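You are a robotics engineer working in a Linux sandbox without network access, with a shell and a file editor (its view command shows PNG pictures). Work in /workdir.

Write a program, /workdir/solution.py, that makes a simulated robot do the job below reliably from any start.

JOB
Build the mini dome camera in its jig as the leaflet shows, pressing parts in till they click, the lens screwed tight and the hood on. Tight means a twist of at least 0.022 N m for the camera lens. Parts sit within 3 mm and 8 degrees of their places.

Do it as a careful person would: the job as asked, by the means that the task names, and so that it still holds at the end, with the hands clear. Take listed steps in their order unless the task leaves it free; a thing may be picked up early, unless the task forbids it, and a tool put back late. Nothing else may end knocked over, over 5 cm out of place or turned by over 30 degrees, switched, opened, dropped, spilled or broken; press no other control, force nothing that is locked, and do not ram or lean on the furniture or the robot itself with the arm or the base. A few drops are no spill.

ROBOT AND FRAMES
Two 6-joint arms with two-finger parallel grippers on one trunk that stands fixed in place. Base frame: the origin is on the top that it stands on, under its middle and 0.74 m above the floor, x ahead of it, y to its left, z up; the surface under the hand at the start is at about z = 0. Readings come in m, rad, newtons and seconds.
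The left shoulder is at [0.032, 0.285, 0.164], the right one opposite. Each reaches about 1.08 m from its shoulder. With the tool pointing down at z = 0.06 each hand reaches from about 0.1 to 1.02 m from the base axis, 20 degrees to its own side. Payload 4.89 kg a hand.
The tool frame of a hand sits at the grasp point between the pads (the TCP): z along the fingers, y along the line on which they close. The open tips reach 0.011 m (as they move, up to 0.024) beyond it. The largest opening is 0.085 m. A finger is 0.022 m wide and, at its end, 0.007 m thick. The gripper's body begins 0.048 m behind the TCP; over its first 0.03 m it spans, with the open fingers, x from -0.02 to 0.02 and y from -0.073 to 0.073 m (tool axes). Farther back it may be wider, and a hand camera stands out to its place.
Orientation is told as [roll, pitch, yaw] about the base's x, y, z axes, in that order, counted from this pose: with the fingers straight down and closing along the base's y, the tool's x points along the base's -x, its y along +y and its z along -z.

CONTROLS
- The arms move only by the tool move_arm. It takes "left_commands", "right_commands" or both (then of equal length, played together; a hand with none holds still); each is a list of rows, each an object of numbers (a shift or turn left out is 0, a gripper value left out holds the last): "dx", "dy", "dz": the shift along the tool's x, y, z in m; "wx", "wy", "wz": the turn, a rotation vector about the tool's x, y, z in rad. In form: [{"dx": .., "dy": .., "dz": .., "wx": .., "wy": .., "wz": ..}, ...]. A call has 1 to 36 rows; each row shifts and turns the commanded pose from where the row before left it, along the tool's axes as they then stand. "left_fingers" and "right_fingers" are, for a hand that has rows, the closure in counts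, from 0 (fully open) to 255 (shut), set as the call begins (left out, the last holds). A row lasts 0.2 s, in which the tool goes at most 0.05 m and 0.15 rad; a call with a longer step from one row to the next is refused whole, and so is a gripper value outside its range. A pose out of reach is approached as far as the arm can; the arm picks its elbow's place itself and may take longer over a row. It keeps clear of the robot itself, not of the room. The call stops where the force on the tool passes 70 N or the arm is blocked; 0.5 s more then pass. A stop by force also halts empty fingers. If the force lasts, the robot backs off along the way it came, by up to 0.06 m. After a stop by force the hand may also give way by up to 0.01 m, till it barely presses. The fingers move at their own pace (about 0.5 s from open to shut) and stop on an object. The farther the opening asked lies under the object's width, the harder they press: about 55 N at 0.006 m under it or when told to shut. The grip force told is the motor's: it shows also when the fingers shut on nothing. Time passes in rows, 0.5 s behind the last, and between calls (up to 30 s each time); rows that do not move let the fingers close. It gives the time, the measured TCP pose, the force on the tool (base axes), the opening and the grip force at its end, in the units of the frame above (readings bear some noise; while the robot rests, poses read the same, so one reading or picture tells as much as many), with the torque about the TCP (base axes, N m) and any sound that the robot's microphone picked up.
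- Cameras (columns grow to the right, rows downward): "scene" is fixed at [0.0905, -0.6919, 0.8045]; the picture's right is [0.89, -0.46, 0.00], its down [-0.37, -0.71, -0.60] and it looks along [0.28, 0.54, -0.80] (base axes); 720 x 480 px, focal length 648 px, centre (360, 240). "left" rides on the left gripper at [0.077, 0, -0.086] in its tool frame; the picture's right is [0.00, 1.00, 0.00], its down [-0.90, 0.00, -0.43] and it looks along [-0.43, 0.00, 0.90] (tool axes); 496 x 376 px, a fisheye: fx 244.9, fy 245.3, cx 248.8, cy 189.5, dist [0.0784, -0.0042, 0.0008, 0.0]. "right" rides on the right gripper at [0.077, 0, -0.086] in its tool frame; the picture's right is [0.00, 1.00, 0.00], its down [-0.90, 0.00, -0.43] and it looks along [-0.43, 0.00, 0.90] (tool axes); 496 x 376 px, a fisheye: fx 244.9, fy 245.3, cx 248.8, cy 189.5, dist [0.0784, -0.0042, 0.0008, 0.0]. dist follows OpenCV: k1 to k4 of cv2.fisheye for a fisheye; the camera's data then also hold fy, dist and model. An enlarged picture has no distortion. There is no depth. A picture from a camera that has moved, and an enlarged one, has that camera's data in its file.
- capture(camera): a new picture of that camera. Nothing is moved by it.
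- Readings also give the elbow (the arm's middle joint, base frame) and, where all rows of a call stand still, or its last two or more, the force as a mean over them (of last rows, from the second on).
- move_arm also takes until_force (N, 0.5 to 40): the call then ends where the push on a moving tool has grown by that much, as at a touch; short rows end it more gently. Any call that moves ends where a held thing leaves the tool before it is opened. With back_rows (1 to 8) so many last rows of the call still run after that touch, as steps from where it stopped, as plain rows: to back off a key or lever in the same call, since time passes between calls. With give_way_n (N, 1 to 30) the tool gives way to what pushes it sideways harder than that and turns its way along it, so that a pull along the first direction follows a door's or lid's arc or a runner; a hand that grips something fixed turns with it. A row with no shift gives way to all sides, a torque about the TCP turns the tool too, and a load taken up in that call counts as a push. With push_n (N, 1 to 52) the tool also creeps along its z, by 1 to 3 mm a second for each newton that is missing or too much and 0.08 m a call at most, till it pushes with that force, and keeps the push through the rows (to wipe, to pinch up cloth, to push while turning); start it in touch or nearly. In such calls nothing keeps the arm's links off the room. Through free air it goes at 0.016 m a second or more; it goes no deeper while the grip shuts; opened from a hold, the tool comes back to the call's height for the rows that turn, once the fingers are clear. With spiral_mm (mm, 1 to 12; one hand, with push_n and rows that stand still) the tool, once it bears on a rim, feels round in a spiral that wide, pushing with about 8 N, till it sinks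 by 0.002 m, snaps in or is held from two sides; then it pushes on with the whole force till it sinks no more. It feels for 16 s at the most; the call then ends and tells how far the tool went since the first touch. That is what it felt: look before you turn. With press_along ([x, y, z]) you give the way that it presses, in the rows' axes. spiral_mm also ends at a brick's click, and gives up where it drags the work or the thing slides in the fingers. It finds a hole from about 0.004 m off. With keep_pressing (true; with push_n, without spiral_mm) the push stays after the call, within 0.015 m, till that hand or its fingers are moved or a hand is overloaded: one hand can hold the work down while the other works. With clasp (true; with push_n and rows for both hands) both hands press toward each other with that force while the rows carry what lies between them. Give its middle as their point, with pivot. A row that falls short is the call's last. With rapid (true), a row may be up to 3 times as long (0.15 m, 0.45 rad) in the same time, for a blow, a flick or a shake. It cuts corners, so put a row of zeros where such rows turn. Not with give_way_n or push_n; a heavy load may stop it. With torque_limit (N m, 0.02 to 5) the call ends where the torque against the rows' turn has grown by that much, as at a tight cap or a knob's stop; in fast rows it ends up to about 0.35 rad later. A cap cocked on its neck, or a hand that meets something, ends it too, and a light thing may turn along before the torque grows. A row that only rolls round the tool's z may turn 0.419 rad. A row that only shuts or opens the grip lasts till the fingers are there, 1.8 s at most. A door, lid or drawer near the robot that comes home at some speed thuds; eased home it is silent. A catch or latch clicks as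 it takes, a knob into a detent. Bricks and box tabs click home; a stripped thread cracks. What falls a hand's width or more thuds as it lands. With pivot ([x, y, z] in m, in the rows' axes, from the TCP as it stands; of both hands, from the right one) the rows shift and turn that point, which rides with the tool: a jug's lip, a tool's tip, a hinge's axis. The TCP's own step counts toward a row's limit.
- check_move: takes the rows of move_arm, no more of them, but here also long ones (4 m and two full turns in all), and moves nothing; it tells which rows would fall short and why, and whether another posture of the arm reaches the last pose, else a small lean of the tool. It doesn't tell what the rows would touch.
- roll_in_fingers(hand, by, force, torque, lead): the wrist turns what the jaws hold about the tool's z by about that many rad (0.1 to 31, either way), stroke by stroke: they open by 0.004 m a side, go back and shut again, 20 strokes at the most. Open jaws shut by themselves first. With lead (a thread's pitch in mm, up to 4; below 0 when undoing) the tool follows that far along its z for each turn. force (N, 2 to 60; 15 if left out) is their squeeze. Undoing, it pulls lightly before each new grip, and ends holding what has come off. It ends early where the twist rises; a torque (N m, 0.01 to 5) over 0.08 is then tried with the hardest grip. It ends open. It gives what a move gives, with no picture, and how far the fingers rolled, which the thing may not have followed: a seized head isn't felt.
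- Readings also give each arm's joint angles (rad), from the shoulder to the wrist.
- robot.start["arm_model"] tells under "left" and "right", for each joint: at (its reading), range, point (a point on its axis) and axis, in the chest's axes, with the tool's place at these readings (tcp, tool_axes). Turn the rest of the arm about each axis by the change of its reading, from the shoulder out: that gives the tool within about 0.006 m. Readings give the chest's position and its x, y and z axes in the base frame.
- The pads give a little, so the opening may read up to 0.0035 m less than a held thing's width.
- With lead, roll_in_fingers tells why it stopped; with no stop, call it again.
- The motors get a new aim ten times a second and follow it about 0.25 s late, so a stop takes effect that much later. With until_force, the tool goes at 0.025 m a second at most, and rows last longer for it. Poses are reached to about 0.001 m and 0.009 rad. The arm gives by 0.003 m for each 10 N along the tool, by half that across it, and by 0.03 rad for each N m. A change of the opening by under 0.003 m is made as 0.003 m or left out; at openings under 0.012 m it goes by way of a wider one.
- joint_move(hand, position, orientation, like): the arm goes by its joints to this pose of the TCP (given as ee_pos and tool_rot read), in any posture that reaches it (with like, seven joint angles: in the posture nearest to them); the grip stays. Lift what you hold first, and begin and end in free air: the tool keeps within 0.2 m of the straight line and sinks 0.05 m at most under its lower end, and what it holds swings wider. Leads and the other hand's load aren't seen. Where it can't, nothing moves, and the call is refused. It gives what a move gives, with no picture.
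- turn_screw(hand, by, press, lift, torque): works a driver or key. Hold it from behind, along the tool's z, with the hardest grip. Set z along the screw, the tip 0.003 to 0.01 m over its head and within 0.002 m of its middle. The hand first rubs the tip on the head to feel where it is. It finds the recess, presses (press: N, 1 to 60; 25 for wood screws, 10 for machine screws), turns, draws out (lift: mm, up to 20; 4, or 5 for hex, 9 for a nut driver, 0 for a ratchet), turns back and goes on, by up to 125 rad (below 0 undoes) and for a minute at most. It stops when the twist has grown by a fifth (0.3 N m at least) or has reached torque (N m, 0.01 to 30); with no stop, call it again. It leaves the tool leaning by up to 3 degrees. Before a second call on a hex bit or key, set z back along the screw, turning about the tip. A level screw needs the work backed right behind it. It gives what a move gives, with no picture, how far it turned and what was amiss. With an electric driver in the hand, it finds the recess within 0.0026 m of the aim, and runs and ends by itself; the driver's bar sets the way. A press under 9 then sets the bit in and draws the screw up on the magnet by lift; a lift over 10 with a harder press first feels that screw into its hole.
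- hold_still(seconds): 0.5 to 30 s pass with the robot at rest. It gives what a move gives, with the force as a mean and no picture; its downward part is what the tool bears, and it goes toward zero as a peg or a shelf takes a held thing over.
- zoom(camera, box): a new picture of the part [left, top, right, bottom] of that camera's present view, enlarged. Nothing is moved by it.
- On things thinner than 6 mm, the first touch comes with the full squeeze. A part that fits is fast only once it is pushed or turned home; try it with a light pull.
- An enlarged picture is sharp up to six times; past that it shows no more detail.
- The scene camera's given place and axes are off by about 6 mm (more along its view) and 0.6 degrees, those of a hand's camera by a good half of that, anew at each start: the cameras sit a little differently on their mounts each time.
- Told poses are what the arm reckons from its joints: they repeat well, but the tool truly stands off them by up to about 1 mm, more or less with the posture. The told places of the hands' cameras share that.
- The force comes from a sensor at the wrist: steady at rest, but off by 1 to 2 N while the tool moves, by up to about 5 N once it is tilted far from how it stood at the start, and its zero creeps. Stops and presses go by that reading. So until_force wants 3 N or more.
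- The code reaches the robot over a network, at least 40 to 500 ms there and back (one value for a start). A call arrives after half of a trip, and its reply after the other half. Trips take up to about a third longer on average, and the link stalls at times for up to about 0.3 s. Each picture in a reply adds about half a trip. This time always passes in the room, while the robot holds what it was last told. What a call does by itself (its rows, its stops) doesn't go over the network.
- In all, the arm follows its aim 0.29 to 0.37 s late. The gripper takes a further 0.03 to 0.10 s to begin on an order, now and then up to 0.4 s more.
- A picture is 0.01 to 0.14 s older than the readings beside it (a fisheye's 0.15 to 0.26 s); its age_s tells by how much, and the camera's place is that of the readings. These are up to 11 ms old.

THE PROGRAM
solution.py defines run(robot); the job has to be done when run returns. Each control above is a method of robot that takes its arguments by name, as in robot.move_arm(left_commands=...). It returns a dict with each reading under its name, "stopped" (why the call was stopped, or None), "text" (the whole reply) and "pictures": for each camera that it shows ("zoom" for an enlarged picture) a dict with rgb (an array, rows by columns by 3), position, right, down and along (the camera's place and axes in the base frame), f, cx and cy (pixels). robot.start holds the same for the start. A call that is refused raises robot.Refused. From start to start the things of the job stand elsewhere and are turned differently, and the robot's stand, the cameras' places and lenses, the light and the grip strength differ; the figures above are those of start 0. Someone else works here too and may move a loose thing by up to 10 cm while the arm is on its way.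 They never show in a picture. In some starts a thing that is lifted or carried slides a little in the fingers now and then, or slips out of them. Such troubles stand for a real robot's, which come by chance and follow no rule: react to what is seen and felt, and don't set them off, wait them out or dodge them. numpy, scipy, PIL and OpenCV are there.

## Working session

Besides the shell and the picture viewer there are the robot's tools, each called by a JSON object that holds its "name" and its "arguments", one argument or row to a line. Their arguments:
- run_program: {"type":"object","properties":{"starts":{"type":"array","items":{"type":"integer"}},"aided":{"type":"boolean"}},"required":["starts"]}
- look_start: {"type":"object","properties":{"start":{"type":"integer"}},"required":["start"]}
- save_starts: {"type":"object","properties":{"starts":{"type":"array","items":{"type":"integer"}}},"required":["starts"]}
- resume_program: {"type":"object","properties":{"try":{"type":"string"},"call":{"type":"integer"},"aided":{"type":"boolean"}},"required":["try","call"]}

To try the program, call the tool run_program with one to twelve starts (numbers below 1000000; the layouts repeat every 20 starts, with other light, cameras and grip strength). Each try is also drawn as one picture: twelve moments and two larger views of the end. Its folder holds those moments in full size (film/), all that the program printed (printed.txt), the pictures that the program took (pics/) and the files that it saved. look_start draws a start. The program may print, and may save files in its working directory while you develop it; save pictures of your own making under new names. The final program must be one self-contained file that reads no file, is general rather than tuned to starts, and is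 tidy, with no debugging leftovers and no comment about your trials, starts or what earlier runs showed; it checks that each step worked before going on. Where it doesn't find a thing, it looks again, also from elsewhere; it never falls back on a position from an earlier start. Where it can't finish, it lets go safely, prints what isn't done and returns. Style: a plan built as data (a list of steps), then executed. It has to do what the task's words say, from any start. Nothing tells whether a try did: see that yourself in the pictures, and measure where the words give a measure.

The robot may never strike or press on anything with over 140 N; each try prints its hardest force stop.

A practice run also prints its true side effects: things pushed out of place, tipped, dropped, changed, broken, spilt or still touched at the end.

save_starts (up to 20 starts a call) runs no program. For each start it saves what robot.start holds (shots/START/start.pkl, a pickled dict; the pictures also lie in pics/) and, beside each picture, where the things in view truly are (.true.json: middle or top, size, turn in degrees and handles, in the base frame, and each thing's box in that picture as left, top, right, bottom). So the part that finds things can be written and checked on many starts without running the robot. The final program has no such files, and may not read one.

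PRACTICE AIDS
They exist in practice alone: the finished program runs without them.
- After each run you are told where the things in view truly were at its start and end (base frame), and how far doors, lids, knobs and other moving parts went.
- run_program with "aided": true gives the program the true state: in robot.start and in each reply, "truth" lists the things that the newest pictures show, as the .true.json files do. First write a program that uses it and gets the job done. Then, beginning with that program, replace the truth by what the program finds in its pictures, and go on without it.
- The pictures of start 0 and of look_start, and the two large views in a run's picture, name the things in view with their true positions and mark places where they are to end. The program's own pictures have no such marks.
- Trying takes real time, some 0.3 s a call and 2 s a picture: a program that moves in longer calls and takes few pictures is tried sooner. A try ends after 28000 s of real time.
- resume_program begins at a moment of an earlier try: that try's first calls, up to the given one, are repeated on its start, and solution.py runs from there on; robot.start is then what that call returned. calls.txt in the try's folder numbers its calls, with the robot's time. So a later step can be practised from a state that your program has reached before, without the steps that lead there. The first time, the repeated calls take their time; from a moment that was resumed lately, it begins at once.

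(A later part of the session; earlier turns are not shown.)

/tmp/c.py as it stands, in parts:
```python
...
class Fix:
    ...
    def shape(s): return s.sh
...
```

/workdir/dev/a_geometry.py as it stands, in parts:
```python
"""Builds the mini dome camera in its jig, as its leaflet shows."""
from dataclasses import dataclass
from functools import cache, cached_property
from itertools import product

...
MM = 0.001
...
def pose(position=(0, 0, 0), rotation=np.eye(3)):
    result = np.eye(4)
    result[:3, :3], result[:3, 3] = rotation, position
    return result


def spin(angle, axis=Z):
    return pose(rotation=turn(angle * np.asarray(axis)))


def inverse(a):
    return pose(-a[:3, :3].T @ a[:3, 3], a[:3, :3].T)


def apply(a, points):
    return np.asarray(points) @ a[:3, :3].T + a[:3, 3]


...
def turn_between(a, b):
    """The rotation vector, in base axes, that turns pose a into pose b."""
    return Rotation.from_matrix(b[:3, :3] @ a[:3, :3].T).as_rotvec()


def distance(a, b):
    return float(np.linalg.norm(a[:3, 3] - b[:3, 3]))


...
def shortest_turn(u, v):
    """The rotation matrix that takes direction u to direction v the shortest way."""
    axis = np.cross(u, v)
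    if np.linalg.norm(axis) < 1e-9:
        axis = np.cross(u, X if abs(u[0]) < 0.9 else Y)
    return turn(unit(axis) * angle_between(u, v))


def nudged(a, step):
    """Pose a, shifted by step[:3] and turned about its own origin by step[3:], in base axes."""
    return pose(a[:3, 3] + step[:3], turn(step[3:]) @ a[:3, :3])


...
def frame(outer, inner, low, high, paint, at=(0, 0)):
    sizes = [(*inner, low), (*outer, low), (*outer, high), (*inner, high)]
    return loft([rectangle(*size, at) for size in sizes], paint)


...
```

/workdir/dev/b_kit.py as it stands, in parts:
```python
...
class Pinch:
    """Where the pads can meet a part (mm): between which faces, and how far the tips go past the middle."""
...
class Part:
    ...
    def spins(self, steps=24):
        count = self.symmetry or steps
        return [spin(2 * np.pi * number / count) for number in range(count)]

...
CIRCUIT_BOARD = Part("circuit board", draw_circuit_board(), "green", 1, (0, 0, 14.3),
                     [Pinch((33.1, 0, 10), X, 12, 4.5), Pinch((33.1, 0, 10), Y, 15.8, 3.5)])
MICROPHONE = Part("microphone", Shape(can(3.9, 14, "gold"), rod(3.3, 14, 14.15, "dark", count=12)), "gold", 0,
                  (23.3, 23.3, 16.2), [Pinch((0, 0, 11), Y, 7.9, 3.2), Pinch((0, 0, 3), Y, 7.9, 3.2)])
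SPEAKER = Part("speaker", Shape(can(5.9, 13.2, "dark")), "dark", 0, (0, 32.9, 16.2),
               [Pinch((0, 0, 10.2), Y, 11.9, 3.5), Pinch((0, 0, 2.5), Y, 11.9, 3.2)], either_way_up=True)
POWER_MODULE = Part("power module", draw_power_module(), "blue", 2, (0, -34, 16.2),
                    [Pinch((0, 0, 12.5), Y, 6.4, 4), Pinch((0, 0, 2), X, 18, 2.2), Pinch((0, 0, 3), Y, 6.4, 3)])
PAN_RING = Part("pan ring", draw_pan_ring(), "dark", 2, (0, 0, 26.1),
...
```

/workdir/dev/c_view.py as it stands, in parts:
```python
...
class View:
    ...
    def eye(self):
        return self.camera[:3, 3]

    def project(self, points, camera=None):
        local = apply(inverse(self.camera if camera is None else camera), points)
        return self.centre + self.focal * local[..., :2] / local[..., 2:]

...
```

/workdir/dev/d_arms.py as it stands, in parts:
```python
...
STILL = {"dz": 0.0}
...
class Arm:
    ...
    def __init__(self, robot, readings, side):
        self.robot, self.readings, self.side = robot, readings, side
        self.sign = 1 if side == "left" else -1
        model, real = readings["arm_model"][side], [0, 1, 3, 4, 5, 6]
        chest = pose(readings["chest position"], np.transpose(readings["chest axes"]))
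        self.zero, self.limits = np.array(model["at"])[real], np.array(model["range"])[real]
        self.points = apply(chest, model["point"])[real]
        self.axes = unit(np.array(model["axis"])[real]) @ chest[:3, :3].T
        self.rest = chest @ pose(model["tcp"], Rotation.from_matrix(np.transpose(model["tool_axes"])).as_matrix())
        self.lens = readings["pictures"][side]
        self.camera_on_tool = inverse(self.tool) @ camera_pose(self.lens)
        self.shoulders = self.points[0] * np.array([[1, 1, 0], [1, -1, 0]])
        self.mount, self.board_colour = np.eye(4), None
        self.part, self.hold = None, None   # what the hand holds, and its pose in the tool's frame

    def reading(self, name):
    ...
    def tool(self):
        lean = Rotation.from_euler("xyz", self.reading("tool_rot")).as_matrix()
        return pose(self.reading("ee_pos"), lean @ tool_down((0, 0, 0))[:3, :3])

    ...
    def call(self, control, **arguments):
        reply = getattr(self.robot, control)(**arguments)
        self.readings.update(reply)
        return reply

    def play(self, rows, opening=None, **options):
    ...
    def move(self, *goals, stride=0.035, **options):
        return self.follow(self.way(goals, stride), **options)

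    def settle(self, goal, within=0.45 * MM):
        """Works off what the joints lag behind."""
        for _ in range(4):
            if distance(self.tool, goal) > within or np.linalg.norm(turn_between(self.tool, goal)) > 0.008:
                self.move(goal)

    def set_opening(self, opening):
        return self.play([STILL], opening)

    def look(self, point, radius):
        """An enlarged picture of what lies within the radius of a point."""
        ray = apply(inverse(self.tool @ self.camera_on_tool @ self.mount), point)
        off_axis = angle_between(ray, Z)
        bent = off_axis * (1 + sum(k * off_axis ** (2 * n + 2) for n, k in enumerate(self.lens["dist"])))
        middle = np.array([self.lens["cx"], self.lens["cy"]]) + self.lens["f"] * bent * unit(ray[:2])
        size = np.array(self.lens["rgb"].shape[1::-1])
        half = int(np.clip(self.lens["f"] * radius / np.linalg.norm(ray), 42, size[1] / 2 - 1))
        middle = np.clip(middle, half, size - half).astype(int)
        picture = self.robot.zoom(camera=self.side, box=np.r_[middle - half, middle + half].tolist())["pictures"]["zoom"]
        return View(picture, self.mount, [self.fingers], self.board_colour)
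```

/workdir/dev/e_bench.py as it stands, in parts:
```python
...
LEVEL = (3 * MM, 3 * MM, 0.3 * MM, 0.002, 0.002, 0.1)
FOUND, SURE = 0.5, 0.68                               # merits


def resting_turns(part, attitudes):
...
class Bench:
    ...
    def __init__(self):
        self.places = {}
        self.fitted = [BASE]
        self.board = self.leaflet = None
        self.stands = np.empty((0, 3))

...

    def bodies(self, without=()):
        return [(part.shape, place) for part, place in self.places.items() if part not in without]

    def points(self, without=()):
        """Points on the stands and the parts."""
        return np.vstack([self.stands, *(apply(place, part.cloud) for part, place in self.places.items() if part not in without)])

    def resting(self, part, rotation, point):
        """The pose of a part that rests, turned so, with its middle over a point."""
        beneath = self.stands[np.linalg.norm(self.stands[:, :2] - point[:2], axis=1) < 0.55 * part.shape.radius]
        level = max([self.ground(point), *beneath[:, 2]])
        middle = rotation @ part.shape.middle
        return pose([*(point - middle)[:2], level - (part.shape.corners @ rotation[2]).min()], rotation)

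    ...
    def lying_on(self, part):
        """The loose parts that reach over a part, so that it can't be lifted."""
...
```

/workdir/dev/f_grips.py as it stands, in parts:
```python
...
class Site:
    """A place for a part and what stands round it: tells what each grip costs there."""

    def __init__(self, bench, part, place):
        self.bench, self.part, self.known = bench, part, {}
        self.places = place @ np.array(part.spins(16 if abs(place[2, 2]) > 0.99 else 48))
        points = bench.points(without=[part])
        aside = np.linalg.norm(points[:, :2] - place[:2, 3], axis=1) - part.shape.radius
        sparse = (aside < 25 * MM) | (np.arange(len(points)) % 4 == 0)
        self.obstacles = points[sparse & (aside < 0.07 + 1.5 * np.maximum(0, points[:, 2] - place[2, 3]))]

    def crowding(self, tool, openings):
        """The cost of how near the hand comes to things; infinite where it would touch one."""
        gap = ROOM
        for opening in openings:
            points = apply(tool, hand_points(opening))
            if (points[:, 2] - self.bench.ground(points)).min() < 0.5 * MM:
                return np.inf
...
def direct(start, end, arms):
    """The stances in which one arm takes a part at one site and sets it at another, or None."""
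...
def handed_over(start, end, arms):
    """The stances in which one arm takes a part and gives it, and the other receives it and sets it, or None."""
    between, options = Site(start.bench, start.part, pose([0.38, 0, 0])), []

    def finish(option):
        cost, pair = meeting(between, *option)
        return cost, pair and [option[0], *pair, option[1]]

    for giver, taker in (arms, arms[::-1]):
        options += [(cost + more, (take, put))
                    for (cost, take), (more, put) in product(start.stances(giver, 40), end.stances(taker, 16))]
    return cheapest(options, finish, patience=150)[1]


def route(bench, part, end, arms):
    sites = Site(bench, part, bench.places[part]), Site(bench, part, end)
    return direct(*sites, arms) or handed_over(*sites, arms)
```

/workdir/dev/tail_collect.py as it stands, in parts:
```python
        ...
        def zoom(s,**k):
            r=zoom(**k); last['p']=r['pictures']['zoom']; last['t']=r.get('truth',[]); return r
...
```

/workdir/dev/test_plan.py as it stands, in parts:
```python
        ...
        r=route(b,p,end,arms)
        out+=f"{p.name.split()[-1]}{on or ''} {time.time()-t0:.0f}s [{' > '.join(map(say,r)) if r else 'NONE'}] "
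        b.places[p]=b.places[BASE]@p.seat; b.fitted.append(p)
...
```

```bash
cd /workdir/dev; cp g_job.py /tmp/g_job_old.py; python3 - <<'E'
import re
def sub(f,a,b,n=1):
    s=open(f).read(); assert s.count(a)>=1,(f,a); open(f,'w').write(s.replace(a,b) if n==0 else s.replace(a,b,n))
# kit: carry-only pinches
sub('b_kit.py','[Pinch((0, 0, 11), Y, 7.9, 3.2), Pinch((0, 0, 3), Y, 7.9, 3.2)])',
 '\n                  [Pinch((0, 0, 11), Y, 7.9, 3.2), Pinch((0, 0, 3), Y, 7.9, 3.2), Pinch((0, 0, 7.1), Z, 14.2, 3.2)])')
sub('b_kit.py','"gold", 0,\n                  (23.3, 23.3, 16.2), \n','"gold", 0, (23.3, 23.3, 16.2),\n')
sub('b_kit.py','Pinch((0, 0, 2.5), Y, 11.9, 3.2)], either_way_up=True)','Pinch((0, 0, 2.5), Y, 11.9, 3.2), Pinch((0, 0, 6.6), Z, 13.2, 4.5)],\n               either_way_up=True)')
sub('b_kit.py','Pinch((0, 0, 3), Y, 6.4, 3)])','Pinch((0, 0, 3), Y, 6.4, 3),\n                     Pinch((0, 0, 8.55), Z, 17.1, 2.2), Pinch((0, 0, 12), X, 19.8, 2.2)])')
# view
sub('c_view.py','''    def project(self, points, camera=None):''','''    def relative_to(self, origin):
        """The same view, told in another frame."""
        view = copy(self)
        view.camera = inverse(origin) @ self.camera
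        view.bodies = [(shape, inverse(origin) @ place) for shape, place in self.bodies]
        return view

    def project(self, points, camera=None):''')
sub('a_geometry.py','from dataclasses','from copy import copy\nfrom dataclasses')
sub('a_geometry.py','import product','import cycle, product')
# arms
sub('d_arms.py','''        self.part, self.hold = None, None   # what the hand holds, and its pose in the tool's frame
''','''        self.part = self.grip = self.hold = None   # what the hand holds, how, and its pose in the tool's frame
''')
sub('d_arms.py','''        self.readings.update(reply)
        return reply
''','''        self.readings.update((name, value) for name, value in reply.items() if name.startswith(("left_", "right_")))
        for line in reply["text"].splitlines():
            if line.startswith("heard"):
                self.readings["clicks"] += line.count("snap") - line.count("pop")
        return reply
''')
sub('d_arms.py','''    def settle(self, goal, within=0.45 * MM):
        """Works off what the joints lag behind."""
        for _ in range(4):
            if distance(self.tool, goal) > within or np.linalg.norm(turn_between(self.tool, goal)) > 0.008:
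                self.move(goal)

    def set_opening(self, opening):
        return self.play([STILL], opening)
''','''    def feel_to(self, goal, force=6):
        """Goes gently toward the goal; tells whether it got there without meeting anything."""
        return self.move(goal, stride=0.004, until_force=force)

    def settle(self, goal, within=0.4 * MM):
        """Works off what the joints lag behind."""
        for _ in range(8):
            miss = np.r_[goal[:3, 3] - self.tool[:3, 3], turn_between(self.tool, goal)]
            if np.linalg.norm(miss * [1, 1, 0.5, 0.04, 0.04, 0.04]) < within or not self.feel_to(nudged(self.tool, 0.7 * miss)):
                return

    def set_opening(self, opening):
        self.play([STILL] * 3, opening)

    def press(self, force, rows=8, **options):
        """Presses straight down."""
        self.play([STILL] * rows, push_n=force, press_along=(-self.tool[2, :3]).tolist(), **options)

    def twist(self):
        """The mean torque about the upright that the wrist feels at rest."""
        return np.mean([self.call("hold_still", seconds=0.5)[f"{self.side}_ft_torque"][2] for _ in range(8)])
''')
sub('d_arms.py','''        picture = self.robot.zoom(camera=self.side, box=np.r_[middle - half, middle + half].tolist())["pictures"]["zoom"]
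''','''        picture = self.call("zoom", camera=self.side, box=np.r_[middle - half, middle + half].tolist())["pictures"]["zoom"]
''')
# bench
sub('e_bench.py','''        self.places = {}
''','''        self.places, self.last_seen = {}, {}
''')
sub('e_bench.py','''    def bodies(self, without=()):''','''    def middle(self, part):
        return apply(self.places[part], part.shape.middle)

    def lose(self, part):
        self.last_seen[part] = self.middle(part)
        del self.places[part]

    def bodies(self, without=()):''')
sub('e_bench.py','''    def resting(self, part, rotation, point):''','''    def free_spot(self, part):
        """A point on the kit board with room for a part and a hand, within easy reach."""
        spots = apply(self.board, [(x, y, 0) for x in np.arange(-0.03, 0.15, 0.02) for y in np.arange(-0.28, 0.29, 0.02)])
        room = cKDTree(self.points(without=[part])[:, :2]).query(spots[:, :2])[0]
        return spots[np.argmax(np.minimum(room, part.shape.radius + 0.05) - 0.05 * np.linalg.norm(spots - MIDWAY, axis=1))]

    def resting(self, part, rotation, point):''')
sub('e_bench.py','''FOUND, SURE = 0.5, 0.68                               # merits
''','''FOUND, SURE = 0.5, 0.68                               # merits
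MIDWAY = np.array([0.38, 0, 0])                       # where both arms reach well
''')
# grips
sub('f_grips.py','''    """A place for a part and what stands round it: tells what each grip costs there."""

    def __init__(self, bench, part, place):
        self.bench, self.part, self.known = bench, part, {}
        self.places = place @ np.array(part.spins(16 if abs(place[2, 2]) > 0.99 else 48))
''','''    """A place for a part and what stands round it: tells what each grip costs there."""

    def __init__(self, bench, part, place, any_yaw=False):
        self.bench, self.part, self.known = bench, part, {}
        self.places = place @ np.array(part.spins(16 if abs(place[2, 2]) > 0.99 else 48))
        if any_yaw:
            middle = apply(place, part.shape.middle)
            self.places = np.array([pose(middle) @ spin(yaw) @ pose(-middle) @ place for yaw in np.arange(12) * np.pi / 6])
''')
sub('f_grips.py','pose([0.38, 0, 0])','pose(MIDWAY)')
sub('f_grips.py','''    return direct(*sites, arms) or handed_over(*sites, arms)
''','''    return direct(*sites, arms) or handed_over(*sites, arms)


def route_aside(bench, part, arms):
    """The stances in which one arm moves a part to a free spot, upright if it can, or None."""
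    start, spot = Site(bench, part, bench.places[part]), bench.free_spot(part)
    rotation = start.places[0][:3, :3]
    turns = [each[:3, :3] for each in start.places]
    downs = [(each @ down, each) for each in turns for down in part.attitudes[:4]]
    down, rotation = min(downs, key=lambda entry: entry[0][2])
    for resting in (np.eye(3), shortest_turn(down, -Z) @ rotation):
        stances = direct(start, Site(bench, part, bench.resting(part, resting, spot), any_yaw=True), arms)
        if stances:
            return stances
    return None
''')
sub('f_grips.py','''    rotation = start.places[0][:3, :3]
    turns = [each[:3, :3] for each in start.places]
    downs = [(each @ down, each) for each in turns for down in part.attitudes[:4]]
''','''    downs = [(turned @ down, turned) for turned in start.places[:, :3, :3] for down in part.attitudes[:4]]
''')
sub('test_plan.py','''        out+=f"{p.name''','''        if not r or (p is CIRCUIT_BOARD and 0):
            r0=route_aside(b,p,arms); out+=f" ASIDE({' > '.join(map(say,r0)) if r0 else 'NONE'}) "
            if r0: b.places[p]=r0[1].place; r=route(b,p,end,arms)
        for o in list(b.lying_on(p)):
            r0=route_aside(b,o,arms); out+=f" OFF({' > '.join(map(say,r0)) if r0 else 'NONE'}) "
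            if r0: b.places[o]=r0[1].place; r=route(b,p,end,arms)
        out+=f"{p.name''')
E
export OMP_NUM_THREADS=1 OPENBLAS_NUM_THREADS=1; (python3 test_plan.py 100 103 106 108 110 > /tmp/a.txt 2>&1 & python3 test_plan.py 111 112 116 117 118 > /tmp/b.txt 2>&1; wait); cat /tmp/a.txt /tmp/b.txt
```

```text
100: ring 1s [r w5 c0.0 t0 > r w5 c0.0 t0] board 1s [r w16 c0.5 t7 > r w16 c0.5 t7] microphone 3s [l w8 c0.9 t0 > l w8 c0.9 t45 > r w8 c0.0 t45 > r w8 c0.0 t0] speaker 0s [l w12 c0.0 t0 > l w12 c0.0 t0] module 3s [l w18 c0.9 t0 > l w18 c0.9 t45 > r w6 c0.0 t45 > r w6 c0.0 t0] ring 0s [r w46 c0.0 t0 > r w46 c0.0 t0] eyeball 1s [r w38 c0.0 t0 > r w38 c0.0 t0] sensor 0s [r w15 c0.0 t0 > r w15 c0.0 t0] ring 2s [r w32 c0.8 t0 > r w32 c0.8 t0] lens 1s [r w17 c0.0 t0 > r w17 c0.0 t0] liner 1s [r w54 c0.0 t30 > r w54 c0.0 t30] hood 1s [r w59 c0.0 t0 > r w59 c0.0 t0] 
103:  OFF(r w12 c0.0 t5 > r w12 c0.0 t0) ring['circuit board'] 3s [l w5 c0.0 t22 > l w5 c0.0 t0] board 0s [r w12 c0.0 t0 > r w12 c0.0 t0]  ASIDE(r w14 c1.4 t0 > r w14 c1.4 t0) microphone 11s [l w8 c0.9 t0 > l w8 c0.9 t45 > r w8 c0.0 t45 > r w8 c0.0 t0] speaker 1s [l w12 c0.0 t0 > l w12 c0.0 t0] module 2s [l w18 c0.9 t0 > l w18 c0.9 t45 > r w6 c0.0 t45 > r w6 c0.0 t0] ring 0s [r w46 c0.0 t0 > r w46 c0.0 t0] eyeball 0s [r w38 c0.0 t0 > r w38 c0.0 t0] sensor 0s [r w15 c0.0 t0 > r w15 c0.0 t0] ring 2s [r w32 c0.8 t0 > r w32 c0.8 t0] lens 1s [r w17 c0.0 t0 > r w17 c0.0 t0] liner 0s [r w54 c0.0 t7 > r w54 c0.0 t7] hood 0s [r w59 c0.0 t0 > r w59 c0.0 t0] 
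106:  OFF(r w12 c0.0 t8 > r w12 c0.0 t0) ring['circuit board'] 3s [l w5 c0.0 t22 > l w5 c0.0 t0] board 0s [r w16 c0.5 t7 > r w16 c0.5 t7]  ASIDE(l w14 c1.4 t0 > l w14 c1.4 t0) microphone 10s [l w8 c0.9 t0 > l w8 c0.9 t45 > r w8 c0.0 t45 > r w8 c0.0 t0] speaker 0s [r w12 c0.0 t0 > r w12 c0.0 t0] module 1s [l w18 c0.9 t0 > l w18 c0.9 t45 > r w6 c0.0 t45 > r w6 c0.0 t0] ring 0s [r w46 c0.0 t0 > r w46 c0.0 t0] eyeball 0s [r w38 c0.0 t0 > r w38 c0.0 t0] sensor 0s [r w15 c0.0 t0 > r w15 c0.0 t0] ring 1s [r w32 c0.8 t0 > r w32 c0.8 t0] lens 1s [r w17 c0.0 t0 > r w17 c0.0 t0] liner 0s [r w54 c0.0 t0 > r w54 c0.0 t0] hood 0s [r w59 c0.0 t0 > r w59 c0.0 t0] 
108:  OFF(l w12 c0.0 t2 > l w12 c0.0 t0) ring['circuit board'] 2s [l w5 c0.0 t22 > l w5 c0.0 t0] board 0s [r w12 c0.0 t0 > r w12 c0.0 t0] microphone 2s [l w8 c1.7 t15 > l w8 c1.7 t38 > r w8 c0.4 t38 > r w8 c0.4 t0] speaker 0s [l w12 c0.0 t0 > l w12 c0.0 t0] module 2s [l w18 c0.9 t0 > l w18 c0.9 t45 > r w6 c0.0 t45 > r w6 c0.0 t0] ring 0s [r w46 c0.0 t0 > r w46 c0.0 t0] eyeball 0s [r w38 c0.0 t7 > r w38 c0.0 t7] sensor 0s [r w15 c0.0 t0 > r w15 c0.0 t0] ring 1s [r w32 c0.8 t0 > r w32 c0.8 t0] lens 1s [r w17 c0.0 t0 > r w17 c0.0 t0] liner 0s [r w54 c0.0 t0 > r w54 c0.0 t0] hood 0s [r w59 c0.0 t0 > r w59 c0.0 t0] 
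110: ring 1s [l w5 c0.0 t0 > l w5 c0.0 t0] board 0s [r w16 c0.5 t7 > r w16 c0.5 t7]  ASIDE(l w14 c1.4 t0 > l w14 c1.4 t0) microphone 9s [l w8 c0.9 t0 > l w8 c0.9 t45 > r w8 c0.0 t45 > r w8 c0.0 t0] speaker 0s [r w12 c0.0 t0 > r w12 c0.0 t0]  ASIDE(r w17 c1.5 t0 > r w17 c1.5 t0) module 4s [r w18 c0.9 t0 > r w18 c0.9 t45 > l w6 c0.0 t45 > l w6 c0.0 t0] ring 0s [r w46 c0.0 t0 > r w46 c0.0 t0] eyeball 0s [r w38 c0.0 t7 > r w38 c0.0 t7] sensor 0s [r w15 c0.0 t0 > r w15 c0.0 t0] ring 2s [r w32 c0.8 t0 > r w32 c0.8 t0] lens 1s [r w17 c0.0 t0 > r w17 c0.0 t0] liner 1s [r w54 c0.0 t30 > r w54 c0.0 t30] hood 0s [r w59 c0.0 t0 > r w59 c0.0 t0] 
111: ring 1s [l w5 c0.0 t0 > l w5 c0.0 t0] board 1s [r w12 c0.0 t0 > r w12 c0.0 t0] microphone 3s [l w8 c0.9 t0 > l w8 c0.9 t45 > r w8 c0.0 t45 > r w8 c0.0 t0] speaker 1s [r w12 c0.0 t0 > r w12 c0.0 t0] module 2s [l w18 c0.9 t0 > l w18 c0.9 t45 > r w6 c0.0 t45 > r w6 c0.0 t0] ring 0s [r w46 c0.0 t12 > r w46 c0.0 t0] eyeball 1s [r w38 c0.0 t30 > r w38 c0.0 t30] sensor 0s [r w15 c0.0 t0 > r w15 c0.0 t0] ring 2s [r w32 c0.8 t0 > r w32 c0.8 t0] lens 1s [r w17 c0.0 t0 > r w17 c0.0 t0] liner 0s [r w54 c0.0 t0 > r w54 c0.0 t0] hood 1s [r w59 c0.0 t0 > r w59 c0.0 t0] 
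112: ring 1s [l w5 c0.0 t0 > l w5 c0.0 t0] board 0s [r w16 c0.5 t7 > r w16 c0.5 t7] microphone 3s [r w8 c0.9 t0 > r w8 c0.9 t45 > l w8 c0.0 t45 > l w8 c0.0 t0] speaker 1s [r w12 c0.0 t0 > r w12 c0.0 t0]  ASIDE(r w17 c2.7 t15 > r w17 c2.7 t15) module 3s [r w18 c0.9 t0 > r w18 c0.9 t45 > l w6 c0.0 t45 > l w6 c0.0 t0] ring 0s [r w46 c0.4 t45 > r w46 c0.4 t45]  ASIDE(r w47 c0.5 t25 > r w47 c0.5 t45) eyeball 1s [r w38 c0.0 t7 > r w38 c0.0 t7] sensor 0s [r w15 c0.0 t0 > r w15 c0.0 t0] ring 2s [r w32 c0.8 t0 > r w32 c0.8 t0] lens 1s [r w17 c0.0 t0 > r w17 c0.0 t0] liner 0s [r w54 c0.0 t0 > r w54 c0.0 t0] hood 0s [r w59 c0.0 t0 > r w59 c0.0 t0] 
116:  OFF(l w12 c0.0 t8 > l w12 c0.0 t7) ring['circuit board'] 3s [l w5 c0.0 t22 > l w5 c0.0 t0] board 0s [r w16 c0.5 t7 > r w16 c0.5 t7]  ASIDE(l w8 c0.0 t0 > l w8 c0.0 t0) microphone 9s [r w8 c0.9 t0 > r w8 c0.9 t45 > l w8 c0.0 t45 > l w8 c0.0 t0] speaker 0s [l w12 c0.0 t0 > l w12 c0.0 t0] module 1s [l w18 c0.9 t25 > l w18 c0.9 t49 > r w6 c0.0 t49 > r w6 c0.0 t0] ring 0s [r w46 c0.0 t11 > r w46 c0.0 t7] eyeball 1s [l w47 c1.7 t45 > l w47 c1.7 t42 > r w38 c0.0 t42 > r w38 c0.0 t0] sensor 0s [l w15 c0.0 t0 > l w15 c0.0 t0] ring 1s [r w32 c0.8 t0 > r w32 c0.8 t0] lens 0s [r w17 c0.0 t0 > r w17 c0.0 t0] liner 0s [r w54 c0.0 t0 > r w54 c0.0 t0] hood 0s [l w59 c0.0 t0 > l w59 c0.0 t0] 
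117: ring 1s [l w5 c0.0 t0 > l w5 c0.0 t0] board 0s [r w16 c0.5 t7 > r w16 c0.5 t7] microphone 2s [l w8 c0.9 t0 > l w8 c0.9 t45 > r w8 c0.0 t45 > r w8 c0.0 t0] speaker 0s [r w12 c0.0 t0 > r w12 c0.0 t0] module 1s [r w18 c1.7 t15 > r w18 c1.7 t38 > l w6 c0.4 t38 > l w6 c0.4 t7] ring 0s [r w46 c0.4 t15 > r w46 c0.4 t15] eyeball 0s [r w38 c0.0 t0 > r w38 c0.0 t0] sensor 0s [r w15 c0.0 t0 > r w15 c0.0 t0] ring 1s [r w32 c0.8 t0 > r w32 c0.8 t0] lens 0s [r w17 c0.0 t0 > r w17 c0.0 t0] liner 0s [r w54 c0.0 t0 > r w54 c0.0 t0] hood 0s [r w59 c0.0 t0 > r w59 c0.0 t0] 
118: ring 1s [l w5 c0.0 t0 > l w5 c0.0 t0] board 0s [r w12 c0.0 t8 > r w12 c0.0 t0] microphone 5s [l w8 c0.9 t0 > l w8 c0.9 t45 > r w8 c0.0 t45 > r w8 c0.0 t0] speaker 0s [r w12 c0.0 t0 > r w12 c0.0 t0] module 1s [l w18 c0.9 t0 > l w18 c0.9 t45 > r w6 c0.0 t45 > r w6 c0.0 t0] ring 0s [r w46 c0.4 t30 > r w46 c0.4 t30] eyeball 0s [r w38 c0.0 t0 > r w38 c0.0 t0] sensor 0s [r w15 c0.0 t0 > r w15 c0.0 t0] ring 1s [r w32 c0.8 t0 > r w32 c0.8 t0] lens 1s [r w17 c0.0 t0 > r w17 c0.0 t0] liner 0s [r w54 c0.0 t0 > r w54 c0.0 t0] hood 0s [r w59 c0.0 t0 > r w59 c0.0 t0] 
```

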